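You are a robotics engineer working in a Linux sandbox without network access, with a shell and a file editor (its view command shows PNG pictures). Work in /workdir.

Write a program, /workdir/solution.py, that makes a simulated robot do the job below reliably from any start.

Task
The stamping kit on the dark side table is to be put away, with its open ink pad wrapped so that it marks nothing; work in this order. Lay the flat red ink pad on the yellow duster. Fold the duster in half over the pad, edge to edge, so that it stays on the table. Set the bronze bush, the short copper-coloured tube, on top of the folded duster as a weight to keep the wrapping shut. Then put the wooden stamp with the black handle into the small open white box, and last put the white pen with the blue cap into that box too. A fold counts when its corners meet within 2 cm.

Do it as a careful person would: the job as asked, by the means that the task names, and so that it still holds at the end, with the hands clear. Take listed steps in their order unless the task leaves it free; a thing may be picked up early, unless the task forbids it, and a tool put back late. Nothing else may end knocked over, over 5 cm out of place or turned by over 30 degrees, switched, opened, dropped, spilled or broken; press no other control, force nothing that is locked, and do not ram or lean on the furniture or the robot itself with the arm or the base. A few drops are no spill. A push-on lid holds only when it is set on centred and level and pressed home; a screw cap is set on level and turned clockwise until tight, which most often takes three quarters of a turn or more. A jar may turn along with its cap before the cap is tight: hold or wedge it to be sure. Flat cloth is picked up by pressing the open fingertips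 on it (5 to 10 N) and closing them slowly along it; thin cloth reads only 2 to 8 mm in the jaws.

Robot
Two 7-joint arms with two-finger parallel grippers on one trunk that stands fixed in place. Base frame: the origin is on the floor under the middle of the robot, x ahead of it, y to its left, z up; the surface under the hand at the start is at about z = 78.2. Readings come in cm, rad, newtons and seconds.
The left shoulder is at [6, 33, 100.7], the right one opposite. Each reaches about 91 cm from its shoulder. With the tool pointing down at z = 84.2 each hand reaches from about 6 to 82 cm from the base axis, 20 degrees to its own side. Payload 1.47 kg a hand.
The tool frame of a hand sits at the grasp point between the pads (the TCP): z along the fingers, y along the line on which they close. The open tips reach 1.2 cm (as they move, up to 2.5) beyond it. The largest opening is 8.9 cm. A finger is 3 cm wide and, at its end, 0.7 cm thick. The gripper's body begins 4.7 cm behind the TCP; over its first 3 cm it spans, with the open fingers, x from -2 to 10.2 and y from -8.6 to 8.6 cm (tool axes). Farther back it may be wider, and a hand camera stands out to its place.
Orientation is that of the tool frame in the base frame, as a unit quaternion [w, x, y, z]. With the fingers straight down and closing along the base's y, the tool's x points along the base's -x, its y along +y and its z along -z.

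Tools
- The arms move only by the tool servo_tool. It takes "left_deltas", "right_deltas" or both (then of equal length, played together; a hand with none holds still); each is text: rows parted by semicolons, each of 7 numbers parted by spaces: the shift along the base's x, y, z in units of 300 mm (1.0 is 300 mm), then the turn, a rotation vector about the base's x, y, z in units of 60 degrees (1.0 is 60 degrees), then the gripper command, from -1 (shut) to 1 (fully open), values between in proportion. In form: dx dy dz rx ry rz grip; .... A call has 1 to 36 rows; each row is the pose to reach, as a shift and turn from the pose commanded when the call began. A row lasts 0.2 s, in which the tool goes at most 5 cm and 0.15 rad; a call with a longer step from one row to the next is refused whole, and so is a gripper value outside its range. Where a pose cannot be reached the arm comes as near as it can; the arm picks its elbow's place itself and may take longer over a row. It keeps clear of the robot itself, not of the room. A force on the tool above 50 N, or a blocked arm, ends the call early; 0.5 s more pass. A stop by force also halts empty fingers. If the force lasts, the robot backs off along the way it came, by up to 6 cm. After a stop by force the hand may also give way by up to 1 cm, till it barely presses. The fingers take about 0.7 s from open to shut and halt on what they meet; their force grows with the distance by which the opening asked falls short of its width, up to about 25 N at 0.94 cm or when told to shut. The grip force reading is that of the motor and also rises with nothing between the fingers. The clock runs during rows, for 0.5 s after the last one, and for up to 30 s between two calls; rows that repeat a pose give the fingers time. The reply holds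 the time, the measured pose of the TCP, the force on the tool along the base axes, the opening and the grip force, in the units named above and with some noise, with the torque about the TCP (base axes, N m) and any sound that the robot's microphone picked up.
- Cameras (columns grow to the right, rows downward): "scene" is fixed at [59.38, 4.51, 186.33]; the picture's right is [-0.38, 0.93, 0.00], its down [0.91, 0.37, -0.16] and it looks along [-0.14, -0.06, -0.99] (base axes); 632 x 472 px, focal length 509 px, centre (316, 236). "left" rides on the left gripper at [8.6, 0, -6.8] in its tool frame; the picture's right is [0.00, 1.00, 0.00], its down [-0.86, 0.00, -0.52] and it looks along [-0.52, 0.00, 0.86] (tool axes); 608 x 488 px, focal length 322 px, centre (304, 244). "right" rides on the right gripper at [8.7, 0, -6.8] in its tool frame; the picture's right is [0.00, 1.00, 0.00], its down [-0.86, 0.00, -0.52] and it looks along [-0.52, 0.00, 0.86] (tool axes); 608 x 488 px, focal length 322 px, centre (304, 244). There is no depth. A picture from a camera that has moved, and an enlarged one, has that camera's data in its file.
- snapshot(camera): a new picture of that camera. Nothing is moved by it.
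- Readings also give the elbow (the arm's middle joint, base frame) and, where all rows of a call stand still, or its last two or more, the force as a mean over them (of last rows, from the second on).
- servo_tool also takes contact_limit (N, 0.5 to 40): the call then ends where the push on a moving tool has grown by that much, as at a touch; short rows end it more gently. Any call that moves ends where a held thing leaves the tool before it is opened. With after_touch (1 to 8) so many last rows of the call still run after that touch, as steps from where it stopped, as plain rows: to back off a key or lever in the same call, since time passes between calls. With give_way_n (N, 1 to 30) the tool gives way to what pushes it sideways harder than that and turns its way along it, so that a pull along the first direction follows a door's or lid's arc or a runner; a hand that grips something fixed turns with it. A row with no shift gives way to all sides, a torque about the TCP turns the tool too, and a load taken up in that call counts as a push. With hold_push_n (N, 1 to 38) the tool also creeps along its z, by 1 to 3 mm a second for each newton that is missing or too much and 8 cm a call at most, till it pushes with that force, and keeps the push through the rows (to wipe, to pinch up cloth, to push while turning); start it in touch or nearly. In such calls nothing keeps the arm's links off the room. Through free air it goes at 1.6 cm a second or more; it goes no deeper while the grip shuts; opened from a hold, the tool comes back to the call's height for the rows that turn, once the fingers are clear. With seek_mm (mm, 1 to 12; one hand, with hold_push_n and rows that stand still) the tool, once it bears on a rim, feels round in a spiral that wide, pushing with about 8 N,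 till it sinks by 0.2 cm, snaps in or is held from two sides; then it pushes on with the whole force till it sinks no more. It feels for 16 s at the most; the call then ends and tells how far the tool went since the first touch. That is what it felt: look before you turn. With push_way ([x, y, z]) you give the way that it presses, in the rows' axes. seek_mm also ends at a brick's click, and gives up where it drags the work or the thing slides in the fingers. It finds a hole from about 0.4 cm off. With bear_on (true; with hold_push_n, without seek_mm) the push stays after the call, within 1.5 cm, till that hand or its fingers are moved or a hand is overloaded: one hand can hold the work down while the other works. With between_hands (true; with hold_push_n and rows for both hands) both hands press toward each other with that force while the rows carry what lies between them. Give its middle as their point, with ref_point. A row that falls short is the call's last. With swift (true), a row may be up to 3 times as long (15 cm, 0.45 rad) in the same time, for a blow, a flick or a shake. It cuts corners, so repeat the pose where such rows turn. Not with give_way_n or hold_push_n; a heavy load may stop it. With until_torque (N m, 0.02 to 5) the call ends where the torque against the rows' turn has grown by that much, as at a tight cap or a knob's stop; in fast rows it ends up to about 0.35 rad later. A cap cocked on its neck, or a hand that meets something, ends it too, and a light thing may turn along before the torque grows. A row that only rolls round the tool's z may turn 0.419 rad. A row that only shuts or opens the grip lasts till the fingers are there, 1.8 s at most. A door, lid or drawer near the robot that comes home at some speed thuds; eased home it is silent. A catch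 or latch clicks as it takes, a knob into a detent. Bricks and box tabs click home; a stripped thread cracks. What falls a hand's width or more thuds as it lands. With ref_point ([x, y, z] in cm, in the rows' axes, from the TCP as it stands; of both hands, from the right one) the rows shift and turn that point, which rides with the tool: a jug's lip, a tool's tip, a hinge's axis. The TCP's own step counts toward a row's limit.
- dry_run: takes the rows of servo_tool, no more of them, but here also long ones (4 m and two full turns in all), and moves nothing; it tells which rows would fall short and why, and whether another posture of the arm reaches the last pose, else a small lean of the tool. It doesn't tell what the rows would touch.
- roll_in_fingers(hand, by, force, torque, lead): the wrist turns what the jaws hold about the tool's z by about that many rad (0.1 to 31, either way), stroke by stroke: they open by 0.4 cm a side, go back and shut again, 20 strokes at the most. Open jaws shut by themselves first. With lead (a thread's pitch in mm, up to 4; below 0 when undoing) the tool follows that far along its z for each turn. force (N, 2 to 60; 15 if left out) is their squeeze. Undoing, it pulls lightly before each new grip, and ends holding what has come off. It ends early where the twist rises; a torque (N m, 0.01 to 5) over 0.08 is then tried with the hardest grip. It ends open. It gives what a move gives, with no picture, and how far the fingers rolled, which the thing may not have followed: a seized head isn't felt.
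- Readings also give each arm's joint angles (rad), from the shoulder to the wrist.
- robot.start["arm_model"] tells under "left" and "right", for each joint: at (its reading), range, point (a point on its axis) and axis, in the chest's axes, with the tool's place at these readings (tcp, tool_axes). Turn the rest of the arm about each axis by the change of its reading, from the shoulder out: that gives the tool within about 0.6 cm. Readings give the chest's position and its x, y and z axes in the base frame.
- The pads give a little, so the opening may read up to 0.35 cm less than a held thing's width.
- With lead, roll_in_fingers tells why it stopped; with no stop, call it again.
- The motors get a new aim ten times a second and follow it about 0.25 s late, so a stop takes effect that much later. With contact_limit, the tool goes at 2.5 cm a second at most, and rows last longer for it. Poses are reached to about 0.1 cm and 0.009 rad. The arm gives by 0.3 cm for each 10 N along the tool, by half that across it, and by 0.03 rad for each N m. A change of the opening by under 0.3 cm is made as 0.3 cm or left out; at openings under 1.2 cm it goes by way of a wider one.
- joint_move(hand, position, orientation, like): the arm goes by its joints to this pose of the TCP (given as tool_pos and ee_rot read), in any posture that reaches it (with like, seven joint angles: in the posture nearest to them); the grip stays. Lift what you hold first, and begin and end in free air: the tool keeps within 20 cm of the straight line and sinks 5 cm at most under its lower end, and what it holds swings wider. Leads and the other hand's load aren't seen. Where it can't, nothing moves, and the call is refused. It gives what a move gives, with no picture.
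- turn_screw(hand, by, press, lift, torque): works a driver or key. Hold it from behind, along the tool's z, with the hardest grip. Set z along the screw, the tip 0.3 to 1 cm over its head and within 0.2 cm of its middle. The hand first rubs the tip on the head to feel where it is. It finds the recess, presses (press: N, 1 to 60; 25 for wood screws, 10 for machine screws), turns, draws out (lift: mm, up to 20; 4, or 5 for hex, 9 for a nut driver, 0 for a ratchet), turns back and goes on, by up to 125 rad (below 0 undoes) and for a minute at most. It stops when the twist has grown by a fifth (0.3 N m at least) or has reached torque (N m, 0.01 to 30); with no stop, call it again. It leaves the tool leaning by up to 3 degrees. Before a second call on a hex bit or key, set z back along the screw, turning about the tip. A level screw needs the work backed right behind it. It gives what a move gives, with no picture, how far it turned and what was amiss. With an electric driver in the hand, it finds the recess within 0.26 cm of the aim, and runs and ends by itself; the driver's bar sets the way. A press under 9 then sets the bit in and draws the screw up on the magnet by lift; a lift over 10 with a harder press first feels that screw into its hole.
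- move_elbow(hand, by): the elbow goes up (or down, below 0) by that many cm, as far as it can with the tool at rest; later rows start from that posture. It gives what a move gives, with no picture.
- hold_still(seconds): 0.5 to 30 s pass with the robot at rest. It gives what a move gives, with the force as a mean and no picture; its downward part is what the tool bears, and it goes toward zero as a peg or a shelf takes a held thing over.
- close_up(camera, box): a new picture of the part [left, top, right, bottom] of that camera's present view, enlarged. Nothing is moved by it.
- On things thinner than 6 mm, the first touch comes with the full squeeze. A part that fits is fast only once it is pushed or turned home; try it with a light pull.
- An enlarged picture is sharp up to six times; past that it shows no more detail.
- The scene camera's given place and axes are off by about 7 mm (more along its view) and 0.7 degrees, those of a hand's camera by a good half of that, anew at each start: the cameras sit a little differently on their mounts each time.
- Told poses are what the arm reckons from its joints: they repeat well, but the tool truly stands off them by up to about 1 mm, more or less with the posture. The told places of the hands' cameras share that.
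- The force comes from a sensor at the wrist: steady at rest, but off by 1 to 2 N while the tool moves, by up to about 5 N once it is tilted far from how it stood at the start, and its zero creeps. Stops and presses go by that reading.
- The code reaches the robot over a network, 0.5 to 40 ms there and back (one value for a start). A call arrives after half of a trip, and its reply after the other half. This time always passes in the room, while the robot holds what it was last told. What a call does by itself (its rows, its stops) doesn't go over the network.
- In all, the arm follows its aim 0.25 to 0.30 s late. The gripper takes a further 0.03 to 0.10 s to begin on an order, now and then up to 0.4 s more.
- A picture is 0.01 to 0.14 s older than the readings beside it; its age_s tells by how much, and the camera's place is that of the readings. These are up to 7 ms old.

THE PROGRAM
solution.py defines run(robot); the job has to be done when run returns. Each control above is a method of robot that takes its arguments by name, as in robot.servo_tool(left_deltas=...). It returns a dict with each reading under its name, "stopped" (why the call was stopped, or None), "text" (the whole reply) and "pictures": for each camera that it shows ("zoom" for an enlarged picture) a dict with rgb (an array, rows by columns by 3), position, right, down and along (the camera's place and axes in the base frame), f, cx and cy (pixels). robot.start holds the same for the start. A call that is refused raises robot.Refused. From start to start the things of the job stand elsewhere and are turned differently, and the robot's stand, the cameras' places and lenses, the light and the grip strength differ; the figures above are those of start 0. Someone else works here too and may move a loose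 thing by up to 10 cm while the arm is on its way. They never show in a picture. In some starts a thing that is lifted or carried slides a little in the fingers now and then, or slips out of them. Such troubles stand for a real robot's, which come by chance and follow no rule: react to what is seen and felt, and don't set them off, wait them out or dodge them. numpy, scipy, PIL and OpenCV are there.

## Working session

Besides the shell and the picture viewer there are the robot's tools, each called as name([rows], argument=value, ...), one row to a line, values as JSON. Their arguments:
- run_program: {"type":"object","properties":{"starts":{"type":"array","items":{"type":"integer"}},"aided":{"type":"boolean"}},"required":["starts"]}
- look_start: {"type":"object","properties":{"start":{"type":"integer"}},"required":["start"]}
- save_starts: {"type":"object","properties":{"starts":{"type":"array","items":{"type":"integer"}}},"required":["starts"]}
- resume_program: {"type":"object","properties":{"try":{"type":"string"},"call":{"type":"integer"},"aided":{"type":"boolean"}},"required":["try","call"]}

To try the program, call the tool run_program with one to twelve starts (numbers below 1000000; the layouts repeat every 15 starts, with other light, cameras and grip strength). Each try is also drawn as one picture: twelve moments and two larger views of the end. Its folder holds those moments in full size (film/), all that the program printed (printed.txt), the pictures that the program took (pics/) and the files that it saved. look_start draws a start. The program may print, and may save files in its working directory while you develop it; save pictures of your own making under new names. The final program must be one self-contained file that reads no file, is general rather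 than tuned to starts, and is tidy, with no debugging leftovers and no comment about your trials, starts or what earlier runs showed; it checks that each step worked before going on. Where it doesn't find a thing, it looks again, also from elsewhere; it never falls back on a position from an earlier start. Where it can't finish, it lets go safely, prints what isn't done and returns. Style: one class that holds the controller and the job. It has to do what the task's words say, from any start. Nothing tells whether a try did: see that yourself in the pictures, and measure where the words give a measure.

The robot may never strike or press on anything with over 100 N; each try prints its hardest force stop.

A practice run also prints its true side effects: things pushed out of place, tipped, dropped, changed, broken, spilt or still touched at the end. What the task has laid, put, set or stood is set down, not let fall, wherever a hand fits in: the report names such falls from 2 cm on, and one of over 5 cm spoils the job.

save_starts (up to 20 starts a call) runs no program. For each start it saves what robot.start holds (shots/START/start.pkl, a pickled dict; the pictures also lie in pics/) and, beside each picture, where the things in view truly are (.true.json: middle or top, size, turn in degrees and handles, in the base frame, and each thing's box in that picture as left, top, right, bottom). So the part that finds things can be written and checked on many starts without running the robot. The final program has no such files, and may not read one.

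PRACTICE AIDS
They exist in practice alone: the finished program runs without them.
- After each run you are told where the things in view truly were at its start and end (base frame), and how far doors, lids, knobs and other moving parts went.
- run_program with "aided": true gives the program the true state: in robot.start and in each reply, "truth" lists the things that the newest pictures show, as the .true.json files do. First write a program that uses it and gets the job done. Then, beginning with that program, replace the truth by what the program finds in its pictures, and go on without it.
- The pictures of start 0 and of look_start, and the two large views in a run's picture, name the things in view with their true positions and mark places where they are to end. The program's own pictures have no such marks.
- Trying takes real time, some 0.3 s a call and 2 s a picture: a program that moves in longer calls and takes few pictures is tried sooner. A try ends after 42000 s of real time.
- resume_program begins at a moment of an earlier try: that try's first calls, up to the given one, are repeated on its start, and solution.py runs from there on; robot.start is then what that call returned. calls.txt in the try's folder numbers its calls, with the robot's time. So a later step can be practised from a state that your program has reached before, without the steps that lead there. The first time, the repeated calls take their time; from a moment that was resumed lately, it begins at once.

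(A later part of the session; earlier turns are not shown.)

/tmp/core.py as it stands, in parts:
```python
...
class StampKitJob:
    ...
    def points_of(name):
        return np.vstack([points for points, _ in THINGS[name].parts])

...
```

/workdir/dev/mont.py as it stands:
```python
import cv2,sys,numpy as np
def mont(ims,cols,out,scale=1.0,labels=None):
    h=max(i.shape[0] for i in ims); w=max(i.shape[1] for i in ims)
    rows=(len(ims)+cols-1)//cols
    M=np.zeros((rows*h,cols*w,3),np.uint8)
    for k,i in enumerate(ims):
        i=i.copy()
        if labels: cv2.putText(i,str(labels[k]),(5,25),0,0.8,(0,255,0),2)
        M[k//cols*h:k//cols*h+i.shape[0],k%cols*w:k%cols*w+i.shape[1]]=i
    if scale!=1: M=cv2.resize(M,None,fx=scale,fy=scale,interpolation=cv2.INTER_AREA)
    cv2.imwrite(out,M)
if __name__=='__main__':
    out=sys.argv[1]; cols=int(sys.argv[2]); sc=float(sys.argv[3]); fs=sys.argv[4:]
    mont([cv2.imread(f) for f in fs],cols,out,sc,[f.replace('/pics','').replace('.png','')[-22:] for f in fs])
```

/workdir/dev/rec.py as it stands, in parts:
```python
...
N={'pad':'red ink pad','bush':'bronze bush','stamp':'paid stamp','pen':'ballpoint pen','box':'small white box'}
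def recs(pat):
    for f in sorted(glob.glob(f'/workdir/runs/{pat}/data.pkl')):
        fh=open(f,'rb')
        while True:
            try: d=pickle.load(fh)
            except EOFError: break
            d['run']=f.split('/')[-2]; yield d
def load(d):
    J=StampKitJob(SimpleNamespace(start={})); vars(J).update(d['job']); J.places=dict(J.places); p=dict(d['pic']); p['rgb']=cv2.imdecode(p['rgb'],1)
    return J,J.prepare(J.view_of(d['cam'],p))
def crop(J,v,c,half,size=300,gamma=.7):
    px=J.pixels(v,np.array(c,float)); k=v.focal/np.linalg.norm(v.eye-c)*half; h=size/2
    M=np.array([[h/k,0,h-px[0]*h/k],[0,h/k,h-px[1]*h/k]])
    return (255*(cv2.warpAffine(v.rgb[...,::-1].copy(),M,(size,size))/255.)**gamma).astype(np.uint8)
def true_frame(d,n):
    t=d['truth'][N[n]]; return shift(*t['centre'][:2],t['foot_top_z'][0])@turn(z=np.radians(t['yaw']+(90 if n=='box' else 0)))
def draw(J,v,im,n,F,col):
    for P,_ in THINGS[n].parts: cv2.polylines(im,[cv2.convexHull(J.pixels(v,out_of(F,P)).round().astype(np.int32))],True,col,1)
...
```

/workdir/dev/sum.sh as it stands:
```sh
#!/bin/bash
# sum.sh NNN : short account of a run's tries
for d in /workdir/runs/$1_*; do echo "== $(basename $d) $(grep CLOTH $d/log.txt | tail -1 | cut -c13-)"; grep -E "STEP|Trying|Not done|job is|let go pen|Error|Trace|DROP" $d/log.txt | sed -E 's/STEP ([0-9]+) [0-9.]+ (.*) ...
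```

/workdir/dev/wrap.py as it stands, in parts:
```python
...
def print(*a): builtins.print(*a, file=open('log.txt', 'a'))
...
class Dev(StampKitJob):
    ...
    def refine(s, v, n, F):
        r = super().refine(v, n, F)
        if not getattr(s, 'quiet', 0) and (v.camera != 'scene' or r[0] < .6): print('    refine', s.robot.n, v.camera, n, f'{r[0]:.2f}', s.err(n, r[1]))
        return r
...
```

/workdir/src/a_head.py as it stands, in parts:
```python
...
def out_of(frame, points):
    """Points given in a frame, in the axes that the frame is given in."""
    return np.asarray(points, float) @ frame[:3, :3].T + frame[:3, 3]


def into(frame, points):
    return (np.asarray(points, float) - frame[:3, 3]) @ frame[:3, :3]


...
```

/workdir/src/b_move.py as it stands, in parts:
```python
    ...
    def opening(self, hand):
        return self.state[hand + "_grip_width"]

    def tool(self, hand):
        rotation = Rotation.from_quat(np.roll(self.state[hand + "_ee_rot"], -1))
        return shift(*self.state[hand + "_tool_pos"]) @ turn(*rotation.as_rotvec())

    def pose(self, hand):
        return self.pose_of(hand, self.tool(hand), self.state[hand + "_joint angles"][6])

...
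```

run_program(starts=[2,4,11,25,1,3,5,8], aided=true)

```text
start 2: the program ran to its end; ended at 288 s after 122 calls; force stops 0; side effects: none; picture: runs/012_start2/film.png
truly, at the start (base frame, cm): red ink pad middle [39.0, 12.7, 78.2], turned -99.0 degrees; yellow duster middle [54.1, -12.8, 77.7], its own corners [[66.6, -2.9, 77.7], [44.9, -0.2, 77.7], [42.1, -22.0, 77.7], [63.8, -24.7, 77.7]], 100% lying open; side table top top [51.3, -12.3, 77.6], turned 174.0 degrees; bronze bush middle [31.7, -28.4, 79.1], turned 166.0 degrees; paid stamp middle [43.3, -41.9, 81.5], turned -74.0 degrees; small white box middle [63.0, -39.7, 81.1], turned 100.0 degrees; ballpoint pen middle [31.3, -2.9, 78.0], turned 72.0 degrees; picking list middle [64.7, 11.5, 77.6], its own corners [[54.2, 18.8, 77.6], [54.3, 4.0, 77.6], [75.3, 4.2, 77.6], [75.2, 19.0, 77.6]], 100% lying open
truly, at the end (base frame, cm): red ink pad middle [49.5, -12.2, 78.3], turned 83.0 degrees; yellow duster middle [48.5, -12.1, 78.1], its own corners [[45.7, -0.6, 78.6], [45.4, -0.3, 77.7], [42.6, -22.1, 77.7], [42.9, -21.7, 78.6]], 50% lying open; side table top top [51.3, -12.3, 77.6], turned 174.0 degrees; bronze bush middle [49.2, -12.1, 80.6], turned 157.0 degrees; paid stamp middle [58.1, -42.5, 81.9], turned 103.0 degrees; small white box middle [63.0, -39.6, 81.1], turned 100.0 degrees; ballpoint pen middle [63.9, -39.3, 78.4], turned 159.0 degrees
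truly, parts that move: microwave door turns from 0 (shut) to 100 (open) degrees: 0 at the start, 0 to 0 on the way, 0 at the end

start 4: the program ran to its end; ended at 581 s after 248 calls; force stops 1, the hardest at 53 N; side effects: none; picture: runs/012_start4/film.png
truly, at the start (base frame, cm): red ink pad middle [36.2, 31.9, 78.5], turned 24.0 degrees; yellow duster middle [60.3, 5.3, 78.0], its own corners [[70.5, 17.6, 78.0], [48.8, 15.7, 78.0], [50.6, -6.2, 78.0], [72.3, -4.3, 78.0]], 100% lying open; side table top top [57.5, 5.3, 77.9], turned -174.0 degrees; bronze bush middle [54.0, -28.6, 79.4], turned 27.0 degrees; paid stamp middle [61.7, -24.0, 81.8], turned 63.0 degrees; small white box middle [73.7, -11.9, 81.4], turned 88.0 degrees; ballpoint pen middle [44.8, 24.4, 78.3], turned 11.0 degrees; picking list middle [65.7, 31.3, 77.9], its own corners [[53.8, 36.3, 77.9], [57.0, 21.8, 77.9], [77.5, 26.3, 77.9], [74.3, 40.8, 77.9]], 100% lying open
truly, at the end (base frame, cm): red ink pad middle [50.9, 6.3, 78.6], turned -85.0 degrees; yellow duster middle [49.9, 6.1, 78.4], its own corners [[44.9, 17.0, 78.9], [44.7, 16.8, 78.0], [46.3, -5.0, 78.0], [46.0, -4.3, 79.0]], 49% lying open; side table top top [57.5, 5.3, 77.9], turned -174.0 degrees; bronze bush middle [50.5, 6.4, 80.9], turned 120.0 degrees; paid stamp middle [68.3, -9.7, 82.2], turned -94.0 degrees; small white box middle [74.0, -11.9, 81.4], turned 88.0 degrees; ballpoint pen middle [43.3, 30.9, 78.3], turned 9.0 degrees
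truly, parts that move: microwave door turns from 0 (shut) to 100 (open) degrees: 0 at the start, 0 to 0 on the way, 0 at the end

start 11: the program ran to its end; ended at 1499 s after 638 calls; force stops 0; side effects: none; picture: runs/012_start11/film.png
truly, at the start (base frame, cm): red ink pad middle [35.4, 23.6, 77.7], turned 27.0 degrees; yellow duster middle [56.7, -6.0, 77.2], its own corners [[68.1, 5.2, 77.2], [46.3, 5.5, 77.2], [45.8, -16.5, 77.2], [67.6, -16.9, 77.2]], 100% lying open; side table top top [53.9, -5.8, 77.1], turned -180.0 degrees; bronze bush middle [42.1, -15.1, 78.6], turned 171.0 degrees; paid stamp middle [38.4, -31.8, 81.0], turned -92.0 degrees; small white box middle [66.1, -32.0, 80.6], turned 82.0 degrees; ballpoint pen middle [36.7, 1.7, 77.5], turned -22.0 degrees; microwave flex middle [76.5, -43.2, 94.2]; picking list middle [64.7, 19.3, 77.1], its own corners [[53.5, 25.4, 77.1], [55.1, 10.7, 77.1], [76.0, 13.1, 77.1], [74.3, 27.8, 77.1]], 100% lying open
truly, at the end (base frame, cm): yellow duster middle [49.4, -5.9, 77.6], its own corners [[45.2, 5.4, 78.2], [45.2, 5.5, 77.2], [44.7, -16.4, 77.2], [44.8, -16.0, 78.1]], 49% lying open; side table top top [53.9, -5.8, 77.1], turned -180.0 degrees; bronze bush middle [50.2, -5.9, 80.1], turned -162.0 degrees; paid stamp middle [51.3, -43.5, 79.4], turned 106.0 degrees; small white box middle [66.1, -32.0, 80.6], turned 82.0 degrees; ballpoint pen middle [35.7, 1.2, 77.5], turned 68.0 degrees; picking list middle [64.7, 19.3, 77.1], its own corners [[53.5, 25.4, 77.1], [55.1, 10.7, 77.1], [76.0, 13.1, 77.1], [74.3, 27.8, 77.1]], 100% lying open; fire extinguisher middle [69.8, 45.2, 70.0], turned -90.0 degrees
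truly, parts that move: microwave door turns from 0 (shut) to 100 (open) degrees: 0 at the start, 0 to 0 on the way, 0 at the end

start 25: the program ran to its end; ended at 522 s after 226 calls; force stops 0; side effects: none; picture: runs/012_start25/film.png
truly, at the start (base frame, cm): red ink pad middle [51.7, 25.5, 79.1], turned -101.0 degrees; yellow duster middle [71.7, -4.8, 78.5], its own corners [[84.1, 5.3, 78.5], [62.4, 7.7, 78.6], [59.8, -14.2, 78.5], [81.5, -16.6, 78.6]], 100% lying open; side table top top [68.9, -4.3, 78.4], turned 175.0 degrees; bronze bush middle [58.0, -23.7, 79.9], turned -162.0 degrees; paid stamp middle [48.1, -35.4, 82.3], turned 169.0 degrees; small white box middle [79.8, -34.2, 81.9], turned -2.0 degrees; ballpoint pen middle [52.4, -5.1, 78.9], turned -117.0 degrees
truly, at the end (base frame, cm): red ink pad middle [53.6, -1.0, 79.2], turned -96.0 degrees; yellow duster middle [52.8, -1.1, 79.0], its own corners [[49.4, 10.3, 79.5], [49.6, 10.6, 78.6], [46.9, -11.2, 78.5], [47.9, -10.7, 79.2]], 49% lying open; side table top top [68.9, -4.3, 78.4], turned 175.0 degrees; bronze bush middle [53.3, -1.2, 81.4], turned 71.0 degrees; paid stamp middle [80.9, -29.0, 82.7], turned 178.0 degrees; small white box middle [78.3, -34.4, 81.9], turned -6.0 degrees; ballpoint pen middle [75.7, -34.4, 79.3], turned 77.0 degrees
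truly, parts that move: microwave door turns from 0 (shut) to 100 (open) degrees: 0 at the start, 0 to 0 on the way, 0 at the end

start 1: the program ran to its end; ended at 329 s after 145 calls; force stops 0; side effects: none; picture: runs/012_start1/film.png
truly, at the start (base frame, cm): red ink pad middle [37.6, 21.0, 79.1], turned 6.0 degrees; yellow duster middle [59.8, -2.7, 78.6], its own corners [[70.7, 8.8, 78.6], [48.9, 8.4, 78.6], [49.3, -13.6, 78.6], [71.0, -13.2, 78.6]], 100% lying open; side table top top [57.0, -2.6, 78.5], turned -178.0 degrees; bronze bush middle [41.9, -29.4, 80.0], turned -113.0 degrees; paid stamp middle [37.6, -36.2, 82.4], turned -16.0 degrees; small white box middle [62.4, -26.8, 82.0], turned -29.0 degrees; ballpoint pen middle [36.7, -7.2, 78.9], turned 56.0 degrees
truly, at the end (base frame, cm): red ink pad middle [55.1, -2.3, 79.2], turned 92.0 degrees; yellow duster middle [54.1, -2.9, 79.0], its own corners [[49.2, 8.1, 79.5], [49.5, 8.4, 78.6], [49.8, -13.6, 78.6], [50.0, -13.4, 79.5]], 50% lying open; side table top top [57.0, -2.6, 78.5], turned -178.0 degrees; bronze bush middle [54.9, -2.8, 81.5], turned -45.0 degrees; paid stamp middle [63.3, -21.0, 82.8], turned -29.0 degrees; small white box middle [62.4, -26.8, 82.0], turned -29.0 degrees; ballpoint pen middle [61.4, -27.4, 79.3], turned 23.0 degrees
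truly, parts that move: microwave door turns from 0 (shut) to 100 (open) degrees: 0 at the start, 0 to 0 on the way, 0 at the end

start 3: the program ran to its end; ended at 1304 s after 524 calls; force stops 0; side effects: none; picture: runs/012_start3/film.png
truly, at the start (base frame, cm): red ink pad middle [36.8, 25.0, 77.6], turned -169.0 degrees; yellow duster middle [61.5, -5.1, 77.1], its own corners [[71.7, 7.1, 77.1], [50.0, 5.4, 77.1], [51.6, -16.6, 77.1], [73.4, -14.8, 77.1]], 100% lying open; side table top top [58.7, -5.2, 77.0], turned -174.0 degrees; bronze bush middle [47.2, -29.6, 78.5], turned -77.0 degrees; paid stamp middle [40.7, -17.3, 80.9], turned -124.0 degrees; small white box middle [67.4, -26.5, 80.5], turned 59.0 degrees; ballpoint pen middle [36.8, 4.3, 77.4], turned -169.0 degrees; picking list middle [67.0, 20.8, 77.0], its own corners [[55.2, 25.9, 77.0], [58.3, 11.4, 77.0], [78.8, 15.8, 77.0], [75.7, 30.3, 77.0]], 100% lying open
truly, at the end (base frame, cm): yellow duster middle [54.4, -4.2, 77.5], its own corners [[49.3, 6.6, 78.1], [49.0, 6.7, 77.1], [50.5, -15.1, 77.1], [50.8, -14.7, 78.0]], 49% lying open; side table top top [58.7, -5.2, 77.0], turned -174.0 degrees; bronze bush middle [54.9, -4.6, 80.0], turned 140.0 degrees; paid stamp middle [50.7, -33.1, 78.5], turned 45.0 degrees; small white box middle [67.4, -26.5, 80.5], turned 59.0 degrees; ballpoint pen middle [36.8, 4.3, 77.4], turned -169.0 degrees; picking list middle [67.0, 20.8, 77.0], its own corners [[55.2, 25.9, 77.0], [58.3, 11.4, 77.0], [78.8, 15.8, 77.0], [75.7, 30.3, 77.0]], 100% lying open; fire extinguisher middle [69.5, 47.2, 69.9], turned -84.0 degrees
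truly, parts that move: microwave door turns from 0 (shut) to 100 (open) degrees: 0 at the start, 0 to 0 on the way, 0 at the end

start 5: the program ran to its end; ended at 609 s after 234 calls; force stops 0; side effects: none; picture: runs/012_start5/film.png
truly, at the start (base frame, cm): red ink pad middle [46.1, 16.7, 79.1], turned 7.0 degrees; yellow duster middle [57.1, -7.3, 78.5], its own corners [[68.4, 4.0, 78.5], [46.6, 4.1, 78.5], [46.3, -17.9, 78.5], [68.1, -18.1, 78.6]], 100% lying open; side table top top [54.3, -7.1, 78.4], turned -179.0 degrees; bronze bush middle [42.4, -40.3, 79.9], turned -120.0 degrees; paid stamp middle [39.2, -28.6, 82.3], turned -136.0 degrees; small white box middle [62.4, -38.8, 81.9], turned -49.0 degrees; ballpoint pen middle [34.7, -10.2, 78.9], turned 64.0 degrees; picking list middle [64.9, 18.0, 78.5], its own corners [[53.6, 24.1, 78.5], [55.4, 9.4, 78.5], [76.2, 12.0, 78.5], [74.4, 26.7, 78.5]], 100% lying open
truly, at the end (base frame, cm): red ink pad middle [52.3, -6.7, 79.2], turned -90.0 degrees; yellow duster middle [51.4, -7.2, 79.0], its own corners [[47.1, 4.0, 79.5], [47.1, 4.1, 78.5], [46.7, -17.9, 78.5], [46.8, -17.4, 79.5]], 50% lying open; side table top top [54.3, -7.1, 78.4], turned -179.0 degrees; bronze bush middle [51.6, -7.1, 81.4], turned 175.0 degrees; paid stamp middle [67.8, -37.1, 82.7], turned 128.0 degrees; small white box middle [62.3, -38.8, 81.9], turned -49.0 degrees; ballpoint pen middle [50.0, -25.4, 78.9], turned -4.0 degrees
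truly, parts that move: microwave door turns from 0 (shut) to 100 (open) degrees: 0 at the start, 0 to 0 on the way, 0 at the end

start 8: the program ran to its end; ended at 361 s after 147 calls; force stops 0; side effects: none; picture: runs/012_start8/film.png
truly, at the start (base frame, cm): red ink pad middle [26.1, 14.7, 78.6], turned 176.0 degrees; yellow duster middle [49.7, -11.1, 78.0], its own corners [[61.3, -0.1, 78.1], [39.5, 0.6, 78.1], [38.6, -21.4, 78.1], [60.4, -22.1, 78.1]], 100% lying open; side table top top [46.9, -10.9, 78.0], turned 180.0 degrees; bronze bush middle [33.7, -5.4, 79.5], turned 86.0 degrees; paid stamp middle [47.5, -27.7, 81.9], turned -2.0 degrees; small white box middle [46.3, -43.5, 81.5], turned -49.0 degrees; ballpoint pen middle [41.1, 10.3, 78.4], turned 123.0 degrees; picking list middle [58.1, 14.0, 78.0], its own corners [[47.0, 20.4, 78.0], [48.4, 5.6, 78.0], [69.3, 7.7, 78.0], [67.9, 22.4, 78.0]], 100% lying open; office light switch middle [68.3, 41.9, 115.5], turned to 50.0 degrees (shut 0.0, open 50.0)
truly, at the end (base frame, cm): red ink pad middle [44.9, -10.7, 78.7], turned -95.0 degrees; yellow duster middle [44.1, -10.9, 78.5], its own corners [[40.2, 0.3, 79.0], [40.0, 0.5, 78.1], [39.1, -21.4, 78.1], [39.4, -21.1, 78.9]], 50% lying open; side table top top [46.9, -10.9, 78.0], turned 180.0 degrees; bronze bush middle [44.5, -10.8, 80.9], turned 139.0 degrees; paid stamp middle [51.7, -41.5, 82.3], turned -47.0 degrees; small white box middle [46.2, -43.5, 81.5], turned -49.0 degrees; ballpoint pen middle [44.7, -32.7, 78.4], turned -158.0 degrees; office light switch middle [68.3, 41.9, 115.5], turned to 50.0 degrees (shut 0.0, open 50.0)
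truly, parts that move: office light switch turns from 0 (shut) to 50 (open) degrees: 50 at the start, 50 to 50 on the way, 50 at the end; microwave door turns from 0 (shut) to 100 (open) degrees: 0 at the start, 0 to 0 on the way, 0 at the end
```

```bash
cd /workdir && dev/sum.sh 012
```

```text
== 012_start1  L [-0.3 -0.3  0.9] R [0.2 0.2 0.9] gap 0.99 0.94 top 1.5
15 lay pad|Trying to lay pad: stopped in row 10 (left hand): held thing left tool|29 lay pad|49 fold duster|71 set bush|93 put stamp|113 put pen|Trying to put pen: stopped in row 9 (right hand): held thing left tool|125 put pen| foot 0.82 tilt 120|The job is done.
== 012_start11  L [ 0.  -0.1  1. ] R [0.1 0.4 0.9] gap 1.00 0.99 top 1.4
17 move bush aside|40 move pen aside| foot -0.07 tilt 2|60 draw duster clear|71 lay pad|91 fold duster|113 set bush|135 put stamp|Trying to put stamp: stopped in row 12 (right hand): held thing left tool|Trying to see what is to be done: stamp is nowhere to be seen|Trying to see what is to be done: stamp is nowhere to be seen|Trying to see what is to be done: stamp is nowhere to be seen|Trying to see what is to be done: stamp is nowhere to be seen|Trying to see what is to be done: stamp is nowhere to be seen|Trying to see what is to be done: stamp is nowhere to be seen|Trying to see what is to be done: stamp is nowhere to be seen|Trying to see what is to be done: stamp is nowhere to be seen|Trying to see what is to be done: stamp is nowhere to be seen|Trying to see what is to be done: stamp is nowhere to be seen|Trying to see what is to be done: stamp is nowhere to be seen|Trying to see what is to be done: stamp is nowhere to be seen|Trying to see what is to be done: stamp is nowhere to be seen|Trying to see what is to be done: stamp is nowhere to be seen|Trying to see what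 is to be 
== 012_start2  L [ 0.3 -0.3  0.9] R [0.3 0.4 0.9] gap 0.99 1.03 top 1.4
17 lay pad|37 fold duster|59 set bush|81 put stamp|102 put pen| foot 1.01 tilt 3|The job is done.
== 012_start25  L [-0.2 -0.3  0.9] R [1.  0.5 0.7] gap 0.97 1.32 top 1.5
15 move pen aside| foot -0.08 tilt 0|36 draw duster clear|47 lay pad|67 fold duster|89 set bush|110 put stamp|132 put pen|Trying to put pen: pen met something on its way down|156 put pen|Trying to put pen: pen met something on its way down|179 put pen|Trying to put pen: pen met something on its way down|202 put pen|Trying to put pen: pen met something on its way down|The job is done.
== 012_start3  L [ 0.3 -0.1  1. ] R [0.3 0.4 0.9] gap 1.05 1.03 top 1.5
16 draw duster clear|27 lay pad|Trying to lay pad: stopped in row 18 (left hand): held thing left tool|41 lay pad|64 fold duster|86 set bush|109 put stamp|Trying to put stamp: stopped in row 14 (right hand): held thing left tool|Trying to see what is to be done: stamp is nowhere to be seen|Trying to see what is to be done: stamp is nowhere to be seen|Trying to see what is to be done: stamp is nowhere to be seen|Trying to see what is to be done: stamp is nowhere to be seen|Trying to see what is to be done: stamp is nowhere to be seen|Trying to see what is to be done: stamp is nowhere to be seen|Trying to see what is to be done: stamp is nowhere to be seen|Trying to see what is to be done: stamp is nowhere to be seen|Trying to see what is to be done: stamp is nowhere to be seen|Trying to see what is to be done: stamp is nowhere to be seen|Trying to see what is to be done: stamp is nowhere to be seen|Trying to see what is to be done: stamp is nowhere to be seen|Trying to see what is to be done: stamp is nowhere to be seen|Trying to see what is to be done: stamp is nowhere to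 be seen|Not
== 012_start4  L [0.2 0.2 0.9] R [-0.3  0.7  1. ] gap 0.94 1.26 top 1.4
16 draw duster clear|27 lay pad|47 fold duster|69 set bush|89 put stamp|110 put pen|Trying to put pen: pen met something on its way down|136 put pen|Trying to put pen: pen met something on its way down|162 put pen|Trying to put pen: pen is no longer where it was|174 put pen|Trying to put pen: pen met something on its way down|200 put pen|Trying to put pen: pen met something on its way down|Trying to see what is to be done: stopped in row 32 (right hand): force on tool passed its limit at 53 N (the readings are from after stop)|223 put pen|Trying to put pen: pen met something on its way down|248 put pen|Not done: put pen
== 012_start5  L [ 0.  -0.1  1. ] R [0.1 0.5 1. ] gap 1.00 1.12 top 1.5
15 lay pad|Trying to lay pad: stopped in row 4 (left hand): held thing left tool|33 fold duster|55 set bush|77 put stamp|100 put pen|Trying to put pen: pen met something on its way down|123 put pen|Trying to put pen: pen met something on its way down|148 put pen|Trying to put pen: pen met something on its way down|171 put pen|Trying to put pen: stopped in row 21 (right hand): held thing left tool|185 put pen|Trying to put pen: pen met something on its way down|212 put pen|Trying to put pen: pen met something on its way down|234 put pen|Not done: put pen
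== 012_start8  L [ 0.2 -0.2  0.9] R [0.3 0.3 0.8] gap 0.94 0.91 top 1.4
15 lay pad|35 fold duster|57 set bush|79 put stamp|100 put pen|Trying to put pen: pen met something on its way down|128 put pen|Trying to put pen: stopped in row 24 (right hand): held thing left tool|143 put pen|Trying to put pen: no hand can get at pen|144 put pen|Trying to put pen: no hand can get at pen|145 put pen|Trying to put pen: no hand can get at pen|146 put pen|Trying to put pen: no hand can get at pen|147 put pen|Not done: put pen
```

```bash
cd /workdir && for s in 25 4 5 8; do echo == $s; grep -B4 "met something" runs/012_start$s/log.txt | grep -v "^--" | cut -c1-150 | awk 'NR%5==3||NR%5==4'; done; sed -n '/STEP 200/,/STEP 223/p' runs/012_start4/log.txt | cut -c1-170 | tail -22; cat > /tmp/a.py <<'E'
import sys,re; sys.path.insert(0,'dev')
from rec import *
ims=[];lab=[]
for run,n0 in (('012_start11',146),('012_start3',120)):
    k=0
    for d in recs(run):
        if d['n']<n0 or d['job']['load']: continue
        J,v=load(d); t=d['truth']['paid stamp']; ims.append(crop(J,v,t['centre'],10,380)); lab.append(f"{d['n']} {d['cam']}"); k+=1
        if k==1: print(t,J.top,into(J.table,t['centre']),J.table_half)
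        if k==3: break
mont(ims,3,'/tmp/m.png',1,lab)
E
python3 /tmp/a.py
```

```text
== 25
      . 146 316.5 r [ 75.03 -33.71  11.9 ] w 1.04 F [-0.1, -0.5, -0.4] el [26.99, -29.89, 121.59] q7 -1.646 
      . 147 318.9 r [ 75.09 -33.79   9.2 ] w 1.04 F [-0.4, -0.7, 0.8] el [27.69, -29.89, 120.8] q7 -1.653 row's line, as far along as the tool got
      . 170 374.4 r [ 75.11 -34.25  11.91] w 1.04 F [-0.6, -0.6, -0.1] el [27.5, -24.2, 119.4] q7 1.25 
      . 171 376.8 r [ 75.08 -34.28   9.12] w 1.04 F [-4.9, -0.1, 8.2] el [28.0, -24.1, 118.58] q7 1.23 row's line, as far along as the tool got
      . 193 436.9 r [ 75.1  -34.    15.74] w 0.96 F [-0.4, -0.6, -0.3] el [26.18, -28.29, 122.0] q7 1.566 
      . 194 441.2 r [ 75.15 -34.01   9.17] w 0.96 F [0.1, -0.5, 0.9] el [27.68, -27.81, 120.41] q7 1.567 row's line, as far along as the tool got
      . 216 497.4 r [ 75.4  -32.51  15.68] w 0.96 F [-0.2, -0.6, -0.8] el [26.7, -27.91, 121.51] q7 1.707 
      . 217 501.7 r [ 75.51 -32.48   9.13] w 0.96 F [-0.9, -0.5, 0.7] el [28.09, -27.6, 119.9] q7 1.71 row's line, as far along as the tool got
== 4
      . 127 289.9 r [ 71.96 -16.63  13.29] w 1.04 F [-0.2, -0.5, -0.3] el [29.68, -30.91, 118.6] q7 -2.986 
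      . 128 293.1 r [ 72.   -16.75   9.08] w 1.04 F [-0.3, -0.4, 0.3] el [30.18, -30.6, 117.89] q7 -3.021 row's line, as far along as the tool got
      . 152 345.6 r [ 75.07 -16.76  13.32] w 1.04 F [-0.3, -0.4, 0.0] el [32.7, -31.57, 113.69] q7 -2.908 
      . 153 348.9 r [ 75.04 -16.86   9.1 ] w 1.04 F [0.4, -1.3, 1.7] el [32.8, -32.09, 113.62] q7 -2.929 row's line, as far along as the tool got
      . 190 433.4 r [ 71.52 -16.61  16.16] w 1.04 F [-0.3, -0.1, -0.2] el [24.4, -32.2, 124.1] q7 0.178 
      . 191 438.1 r [ 71.59 -16.57   9.07] w 1.04 F [-1.0, -0.8, 1.9] el [26.5, -32.19, 122.3] q7 0.141 row's line, as far along as the tool got
      . 214 492.7 r [ 71.48 -16.56  16.77] w 0.99 F [0.1, -0.6, -0.4] el [23.7, -30.18, 124.5] q7 -3.014 
      . 215 497.6 r [ 71.43 -16.53   9.09] w 0.99 F [-1.1, -0.7, 1.9] el [26.61, -33.11, 122.21] q7 -2.92 row's line, as far along as the tool got
      . 238 551.0 r [ 71.56 -16.7   16.18] w 1.04 F [-0.4, -0.9, -0.7] el [24.1, -31.41, 124.3] q7 0.145 
      . 239 555.6 r [ 71.61 -16.65   9.09] w 1.04 F [-0.2, -0.9, 0.3] el [26.31, -31.31, 122.49] q7 0.094 row's line, as far along as the tool got
== 5
      . 114 284.9 r [ 60.08 -34.48  11.85] w 1.04 F [0.1, 0.4, 0.1] el [16.51, -19.6, 125.09] q7 2.206 
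      . 115 286.9 r [ 60.13 -34.45   9.58] w 1.04 F [0.2, 0.0, 0.1] el [17.4, -19.0, 124.39] q7 2.183 row's line, as far along as the tool got
      . 139 352.5 r [ 60.11 -34.47  11.8 ] w 1.04 F [0.1, 0.2, 0.2] el [17.01, -36.39, 128.1] q7 2.862 
      . 140 354.7 r [ 60.09 -34.52   9.39] w 1.04 F [0.1, 0.3, 0.3] el [18.1, -36.81, 127.61] q7 2.909 row's line, as far along as the tool got
      . 162 413.8 r [ 58.48 -35.89  11.94] w 1.04 F [0.2, 0.2, 0.1] el [15.29, -34.3, 128.92] q7 -0.368 
      . 163 416.0 r [ 58.46 -35.76   9.56] w 1.01 F [0.0, 0.0, 0.2] el [16.41, -34.6, 128.5] q7 -0.323 row's line, as far along as the tool got
      . 203 524.7 r [ 62.08 -36.3   11.76] w 1.04 F [0.0, 0.0, 0.2] el [21.29, -36.7, 126.0] q7 2.45 
      . 204 526.8 r [ 62.02 -36.37   9.52] w 1.04 F [0.2, 0.0, 0.9] el [21.9, -36.8, 125.6] q7 2.454 row's line, as far along as the tool got
      . 226 587.4 r [ 58.38 -35.88  11.89] w 1.04 F [0.2, 0.3, 0.1] el [15.42, -35.1, 128.91] q7 -0.361 
      . 227 589.5 r [ 58.33 -35.89   9.46] w 1.04 F [0.0, 0.1, 0.3] el [16.5, -35.61, 128.4] q7 -0.312 row's line, as far along as the tool got
== 8
      . 117 284.1 r [ 44.01 -39.17  11.94] w 1.02 F [-0.2, 0.4, -0.4] el [1.69, -34.38, 130.1] q7 2.691 
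      . 118 286.2 r [ 44.   -39.14   9.52] w 0.96 F [-0.5, 0.6, -0.3] el [3.29, -35.99, 130.21] q7 2.812 row's line, as far along as the tool got
      . 207 479.1 r [41.28 31.26  3.03] w 0.99 F [0.0, -0.7, 0.1] el [18.41, -8.31, 111.7] q7 -1.988 
      . 209 486.4 r [ 69.85 -16.86  16.81] w 0.99 F [-0.1, 0.0, -0.7] el [22.4, -30.41, 125.39] q7 -3.021 
      . 210 487.3 r [ 71.5  -16.56  16.76] w 0.99 F [-0.1, -0.6, -0.4] el [23.72, -30.22, 124.49] q7 -3.021 
    refine 211 scene stamp 0.52 err [ 0.02 -0.    0.02] 1 tilt 0
    search 211 scene stamp 0.36 err [ 2.15  0.37 -2.34] -2 tilt 0 TIPPED
    refine 212 right pen 0.20 err [-1.88  0.09  0.09] 1 tilt 17
    refine 212 right box 0.64 err [-0.11 -0.01  0.06] -0 tilt 0
      . 213 491.8 r [ 71.34 -16.55  16.79] w 0.99 F [-0.2, -1.1, -0.7] el [23.6, -30.12, 124.51] q7 -3.004 
      . 214 492.7 r [ 71.48 -16.56  16.77] w 0.99 F [0.1, -0.6, -0.4] el [23.7, -30.18, 124.5] q7 -3.014 
      . 215 497.6 r [ 71.43 -16.53   9.09] w 0.99 F [-1.1, -0.7, 1.9] el [26.61, -33.11, 122.21] q7 -2.92 row's line, as far along as the tool got
Trying to put the pen into the box: the pen met something on its way down
      . 216 503.8 r [41.25 31.22 14.96] w 0.99 F [-0.3, -0.7, -0.5] el [18.88, -9.5, 113.6] q7 -2.0 
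      . 217 504.8 r [41.33 31.27 15.11] w 0.99 F [-0.4, -0.7, -0.2] el [18.88, -9.5, 113.6] q7 -2.011 
      . 218 512.0 r [41.27 31.27  3.67] w 0.0 F [-0.1, -2.1, 4.9] el [20.3, -9.2, 111.5] q7 -1.92 e commanded pose is now the measured one
Trying to see what is to be done: stopped in row 32 (right hand): the force on the tool passed its limit at 53 N (the readings are from after the stop); the commanded pos
      . 219 513.6 r [41.26 31.23  3.68] w 1.2 F [-0.1, -0.6, 0.4] el [20.3, -9.2, 111.5] q7 -1.923 
      . 220 515.1 r [41.19 31.23 12.77] w 1.2 F [0.4, -0.7, -0.4] el [19.29, -9.7, 113.61] q7 -1.993 
      . 221 519.3 r [ 22.   -20.99  31.03] w 1.2 F [-0.3, -0.6, -0.3] el [-11.7, -44.0, 121.98] q7 -2.344 
      . 222 520.2 r [ 22.05 -21.03  31.05] w 1.2 F [-0.1, -0.6, -0.4] el [-11.59, -44.0, 121.99] q7 -2.351 
  duster [50.3  6.3] depths [9.73 9.85] widths [22.02 21.89] area 215
  CLOTH seen L [0.2 0.2 0.9] R [-0.3  0.7  1. ] gap 0.94 1.26 top 1.4
STEP 223 520.2 put the pen into the box cpu 0.0
{'name': 'paid stamp', 'centre': [51.3, -43.5, 79.4], 'size': [6.0, 3.0, 7.8], 'yaw': 106.0, 'tilt': 109, 'foot_top_z': [75.2, 83.5]} 77.17 [ -0.59 -36.84   2.23] [26.55 40.44]
{'name': 'paid stamp', 'centre': [50.7, -33.1, 78.5], 'size': [6.0, 3.0, 7.8], 'yaw': 45.0, 'tilt': 90, 'foot_top_z': [77.0, 80.0]} 77.09 [ -8.44 -26.51   1.41] [26.66 40.37]
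```

View /tmp/m.png

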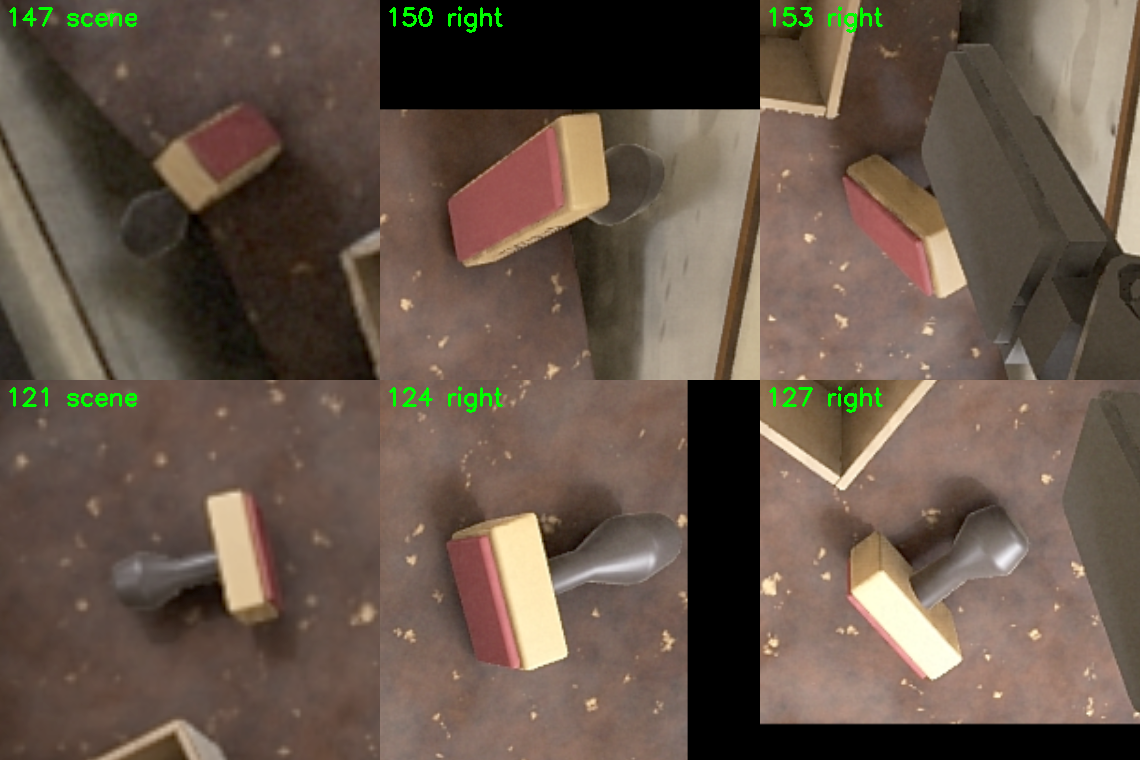

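```bash
cd /workdir && for s in 25 4 5 8; do echo == $s; grep -B8 "met something" runs/012_start$s/log.txt | grep "refine.*right" | cut -c1-150 | paste - -; done; cat > /tmp/a.py <<'E'
import sys,re; sys.path.insert(0,'dev')
from rec import *
ims=[];lab=[]
for run in ('012_start25','012_start4','012_start5','012_start8'):
    k=0
    for d in recs(run):
        L=d['job']['load']
        if not L or L.name!='pen' or d['cam']!='right' or d['n']<100: continue
        J,v=load(d); im=v.rgb[...,::-1].copy(); draw(J,v,im,'pen',J.tool('right')@L.grip,(0,255,0)); ims.append(im); lab.append(f"{run} {d['n']}"); k+=1
        T=true_frame(d,'pen'); B=true_frame(d,'box'); print(run,d['n'],J.pose('right'),'ends',*into(B,out_of(T,[[-7.1,0,0],[7.1,0,0]]))[:,:2],d['truth']['ballpoint pen']['size'])
        if k==2: break
mont(ims,4,'/tmp/m.png',.7,lab)
E
python3 /tmp/a.py
```

```text
== 25
    refine 144 right pen 0.67 err [ 0.01 -0.33  0.11] 1 tilt 17	    refine 144 right box 0.61 err [-0.11  0.05  0.08] -0 tilt 0
    refine 168 right pen 0.61 err [-0.05 -0.03  0.1 ] 1 tilt 17	    refine 168 right box 0.53 err [-0.07 -0.03  0.08] -0 tilt 0
    refine 191 right pen 0.61 err [0.13 0.13 0.07] -1 tilt 29	    refine 191 right box 0.64 err [-0.05 -0.03  0.08] -0 tilt 0
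    refine 214 right pen 0.63 err [-0.05  0.13 -0.02] 2 tilt 58	    refine 214 right box 0.60 err [ 0.01 -0.03  0.08] -0 tilt 0
== 4
    refine 124 right pen 0.65 err [0.09 0.11 0.14] 1 tilt 17	    refine 124 right box 0.65 err [ 0.01 -0.05  0.06] -0 tilt 0
    refine 149 right pen 0.63 err [-0.05  0.01  0.15] 2 tilt 18	    refine 149 right box 0.71 err [-0.05 -0.01  0.06] -0 tilt 0
    refine 187 right pen 0.70 err [-0.11 -0.08  0.15] -0 tilt 17	    refine 187 right box 0.71 err [-0.09 -0.05  0.06] -0 tilt 0
    refine 212 right pen 0.20 err [-1.88  0.09  0.09] 1 tilt 17	    refine 212 right box 0.64 err [-0.11 -0.01  0.06] -0 tilt 0
    refine 236 right pen 0.70 err [-0.12 -0.1   0.14] -1 tilt 137	    refine 236 right box 0.71 err [-0.07 -0.05  0.06] -0 tilt 0
== 5
    refine 112 right pen 0.54 err [-0.95 -0.73  0.16] 1 tilt 16	    refine 112 right box 0.56 err [-0.19  0.06  0.11] 0 tilt 0
    refine 136 right pen 0.54 err [-0.92 -0.69  0.05] 1 tilt 17	    refine 136 right box 0.54 err [-0.19  0.06  0.11] 0 tilt 0
    refine 160 right pen 0.62 err [0.73 0.56 0.15] 2 tilt 77	    refine 160 right box 0.62 err [-0.05  0.1   0.11] -1 tilt 0
    refine 201 right pen 0.51 err [-1.13 -0.95  0.08] 0 tilt 60	    refine 201 right box 0.58 err [-0.01 -0.02  0.11] 0 tilt 0
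    refine 224 right pen 0.59 err [0.71 0.68 0.08] 1 tilt 77	    refine 224 right box 0.58 err [-0.09  0.1   0.11] 0 tilt 0
== 8
    refine 114 right pen 0.54 err [-0.91 -0.71  0.07] 1 tilt 16	    refine 114 right box 0.59 err [-0.11  0.14  0.06] 0 tilt 0
012_start25 144 [ 75.33 -33.97  90.38  -1.61   0.3   -0.02] ends [7.27 3.81] [-6.93  3.81] [14.2, 1.0, 0.9]
012_start25 168 [ 75.26 -34.09  90.42  -4.75   0.3   -0.01] ends [-6.94  3.91] [7.26 3.91] [14.2, 1.0, 0.9]
012_start4 124 [ 71.89 -16.66  91.27  -0.03   0.02   0.3 ] ends [7.26 4.11] [-6.94  4.11] [14.2, 1.0, 0.9]
012_start4 149 [ 74.97 -16.81  91.26  -0.05   0.     0.31] ends [-6.94  4.23] [7.26 3.98] [14.2, 1.0, 0.9]
012_start5 112 [ 59.35 -35.3   90.4   -5.58   0.2   -0.22] ends [7.1  3.85] [-7.09  4.09] [14.2, 1.0, 0.9]
012_start5 136 [ 59.3  -35.26  90.35  -5.59   0.19  -0.23] ends [7.03 3.91] [-7.17  4.16] [14.2, 1.0, 0.9]
012_start8 114 [ 43.36 -39.86  89.98  -5.57   0.19  -0.22] ends [7.31 4.06] [-6.89  4.06] [14.2, 1.0, 0.9]
```

View /tmp/m.png

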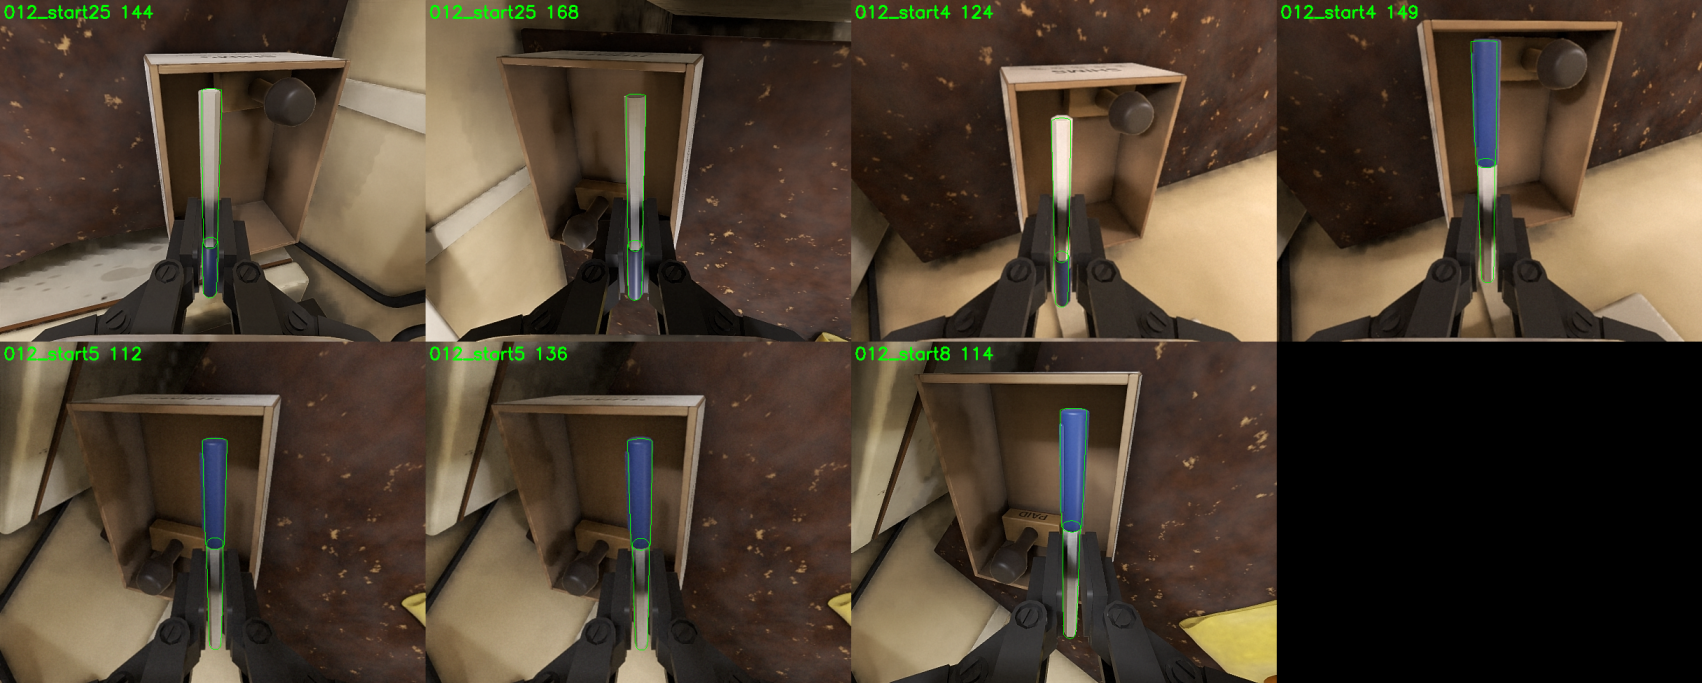

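```bash
cd /workdir && cat > dev/tslide.py <<'E'
from rec import *
for d in recs(sys.argv[1]):
    L=d['job']['load']
    if not L or d['cam']!=L.hand: continue
    J,v=load(d); t=d['truth'][N[L.name]]; P=J.points_of(L.name); mid=(P.min(0)+P.max(0))/2; T=J.tool(L.hand); F=T@L.grip
    e=into(T,t['centre'])-out_of(L.grip,mid); sc,G=J.refine(v,L.name,F); e2=into(T,t['centre'])-into(T,out_of(G,mid)); tilt=np.degrees(np.arccos(min(1,F[2,2])))
    if np.linalg.norm(e)>.4 or np.linalg.norm(e2)>.4 or (L.name!='pen' and abs(tilt-t['tilt'])>3): print(d['run'],d['n'],L.name,'slid',e,'after look %.2f'%sc,e2,'tilt',t['tilt'],round(tilt),'w',J.opening(L.hand))
E
python3 dev/tslide.py '0[01][129]*'; grep -h -B12 "left the tool;" runs/0{09,11,12}*/log.txt | grep -B1 "left the tool;" | grep -v "^--" | cut -c1-75 | paste - -
```

```text
009_start0 35 pen slid [0.02 0.08 0.1 ] after look 0.46 [0.85 0.2  0.1 ] tilt 120 0 w 1.04
009_start10 23 pen slid [ 0.15 -0.02  0.11] after look 0.42 [0.65 0.08 0.11] tilt 0 0 w 1.05
009_start10 117 stamp slid [ 0.44  0.05 -0.02] after look 0.33 [ 0.12  0.06 -0.02] tilt 2 0 w 2.79
009_start10 147 stamp slid [ 0.38 -0.05 -0.11] after look 0.53 [ 0.38 -0.05 -0.11] tilt 2 0 w 2.79
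009_start24 101 pen slid [ 0.08 -0.01  0.09] after look 0.54 [-1.22  0.09  0.09] tilt 1 0 w 1.02
009_start7 23 pen slid [0.03 0.07 0.08] after look 0.53 [-1.19 -0.01  0.07] tilt 0 0 w 1.02
011_start10 39 pen slid [0.05 0.04 0.1 ] after look 0.47 [1.19 0.14 0.09] tilt 60 0 w 1.05
011_start10 156 pen slid [0.05 0.05 0.15] after look 0.56 [0.46 0.19 0.15] tilt 57 0 w 1.05
011_start10 176 pen slid [ 0.16 -0.01  0.21] after look 0.56 [0.43 0.06 0.21] tilt 60 0 w 1.05
011_start11 84 pad slid [-0.2  -0.06  0.46] after look 0.53 [-0.2   0.06  0.46] tilt 0 0 w 7.0
011_start11 168 pen slid [0.15 0.03 0.1 ] after look 0.44 [-1.18  0.14  0.1 ] tilt 17 0 w 0.92
011_start7 28 pen slid [-0.11  0.02  0.14] after look 0.54 [-1.12 -0.05  0.14] tilt 0 0 w 1.02
011_start7 102 bush slid [-0.05 -0.05  0.45] after look 0.38 [-0.57  0.01  0.45] tilt 0 0 w 4.22
011_start7 123 stamp slid [-0.06 -0.36 -0.21] after look 0.45 [-0.06  0.23 -0.12] tilt 7 0 w 2.82
012_start1 137 pen slid [ 0.05 -0.01  0.03] after look 0.55 [-1.09  0.11  0.03] tilt 120 0 w 1.04
012_start11 52 pen slid [ 0.16 -0.06  0.07] after look 0.66 [-0.83 -0.06  0.07] tilt 1 0 w 1.03
012_start2 29 pad slid [-0.18  0.09  0.74] after look 0.49 [-0.34  0.43  0.74] tilt 1 0 w 6.99
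012_start2 72 bush slid [-0.05  0.01  0.61] after look 0.41 [-0.85  0.04  0.62] tilt 0 0 w 4.24
012_start2 114 pen slid [ 0.   -0.02  0.04] after look 0.49 [-1.17  0.03  0.03] tilt 2 0 w 1.05
012_start3 54 pad slid [-0.   -0.03  0.49] after look 0.59 [-0.27 -0.25  0.49] tilt 0 0 w 6.99
012_start3 100 bush slid [-0.08  0.    0.48] after look 0.57 [-0.4  -0.07  0.48] tilt 1 0 w 4.23
012_start4 212 pen slid [0.23 0.07 0.05] after look 0.20 [-1.77 -0.04  0.64] tilt 17 17 w 0.99
012_start5 27 pad slid [0.08 0.07 0.36] after look 0.62 [-0.04 -0.2   0.36] tilt 0 0 w 7.0
012_start5 112 pen slid [0.   0.01 0.16] after look 0.54 [-1.19 -0.01  0.17] tilt 16 17 w 1.04
012_start5 136 pen slid [ 0.04 -0.04  0.07] after look 0.54 [-1.15 -0.05  0.07] tilt 17 17 w 1.04
012_start5 160 pen slid [ 0.01 -0.08  0.13] after look 0.62 [-0.92 -0.08  0.12] tilt 77 17 w 1.04
012_start5 197 pen slid [-0.04 -0.    0.13] after look 0.54 [-1.46 -0.06  0.14] tilt 43 17 w 1.04
012_start5 201 pen slid [-1.51 -0.08  0.06] after look 0.51 [-1.47  0.    0.06] tilt 60 0 w 1.04
012_start5 224 pen slid [0.24 0.02 0.09] after look 0.59 [-0.98  0.02  0.09] tilt 77 17 w 1.04
012_start8 114 pen slid [-0.01  0.04  0.06] after look 0.54 [-1.15 -0.04  0.08] tilt 16 17 w 1.02
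      . 21 46.5 r [34.7  -8.95  4.57] w 0.0 F [0.1, -0.2, -0.2] el [8.7, -3	Trying to move the pen aside: stopped in row 3 (right hand): the held thing
      . 49 98.5 l [43.6   6.86  4.07] w 5.44 F [-0.2, 0.5, -0.2] el [16.6, 	Trying to lay the pad on the duster: stopped in row 9 (left hand): the held
      . 44 99.1 l [47.86  7.9   4.1 ] w 5.5 F [-0.2, -0.2, 0.1] el [15.6, 2	Trying to lay the pad on the duster: stopped in row 10 (left hand): the hel
      . 122 247.0 r [44.71 24.07  8.46] w 0.0 F [-0.2, -0.3, -0.2] el [23.3	Trying to put the pen into the box: stopped in row 3 (right hand): the held
      . 143 283.1 r [ 73.53 -11.19  12.77] w 0.0 F [0.1, -0.1, 0.1] el [29.	Trying to put the pen into the box: stopped in row 3 (right hand): the held
      . 141 267.2 r [ 60.25 -24.99  14.13] w 0.0 F [0.1, 0.2, -0.3] el [16.	Trying to put the pen into the box: stopped in row 14 (right hand): the hel
      . 24 59.4 l [47.9   6.97  4.21] w 5.51 F [0.1, 0.0, -0.2] el [17.4, 2	Trying to lay the pad on the duster: stopped in row 10 (left hand): the hel
      . 122 270.3 r [ 43.22 -12.07  12.39] w 0.0 F [-0.2, 0.0, -0.4] el [8.	Trying to put the pen into the box: stopped in row 9 (right hand): the held
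      . 144 307.1 r [ 53.79 -33.    16.21] w 1.36 F [0.4, 0.0, 0.1] el [12.	Trying to put the stamp into the box: stopped in row 12 (right hand): the h
      . 36 85.7 l [54.87 -3.65  5.66] w 5.48 F [-0.1, 0.6, 0.3] el [24.19, 	Trying to lay the pad on the duster: stopped in row 18 (left hand): the hel
      . 118 270.1 r [ 48.23 -18.74  16.3 ] w 1.36 F [0.2, -0.3, 0.2] el [7.	Trying to put the stamp into the box: stopped in row 14 (right hand): the h
      . 28 63.7 l [52.25 -6.73  4.3 ] w 5.43 F [-0.5, 0.1, 0.3] el [25.3, 2	Trying to lay the pad on the duster: stopped in row 4 (left hand): the held
      . 180 464.3 r [ 46.91 -22.15  11.91] w 0.0 F [0.2, -0.2, 0.2] el [6.9	Trying to put the pen into the box: stopped in row 21 (right hand): the hel
      . 137 343.3 r [ 43.13 -33.64  11.87] w 0.0 F [0.0, 0.6, 0.0] el [3.21	Trying to put the pen into the box: stopped in row 24 (right hand): the hel
```

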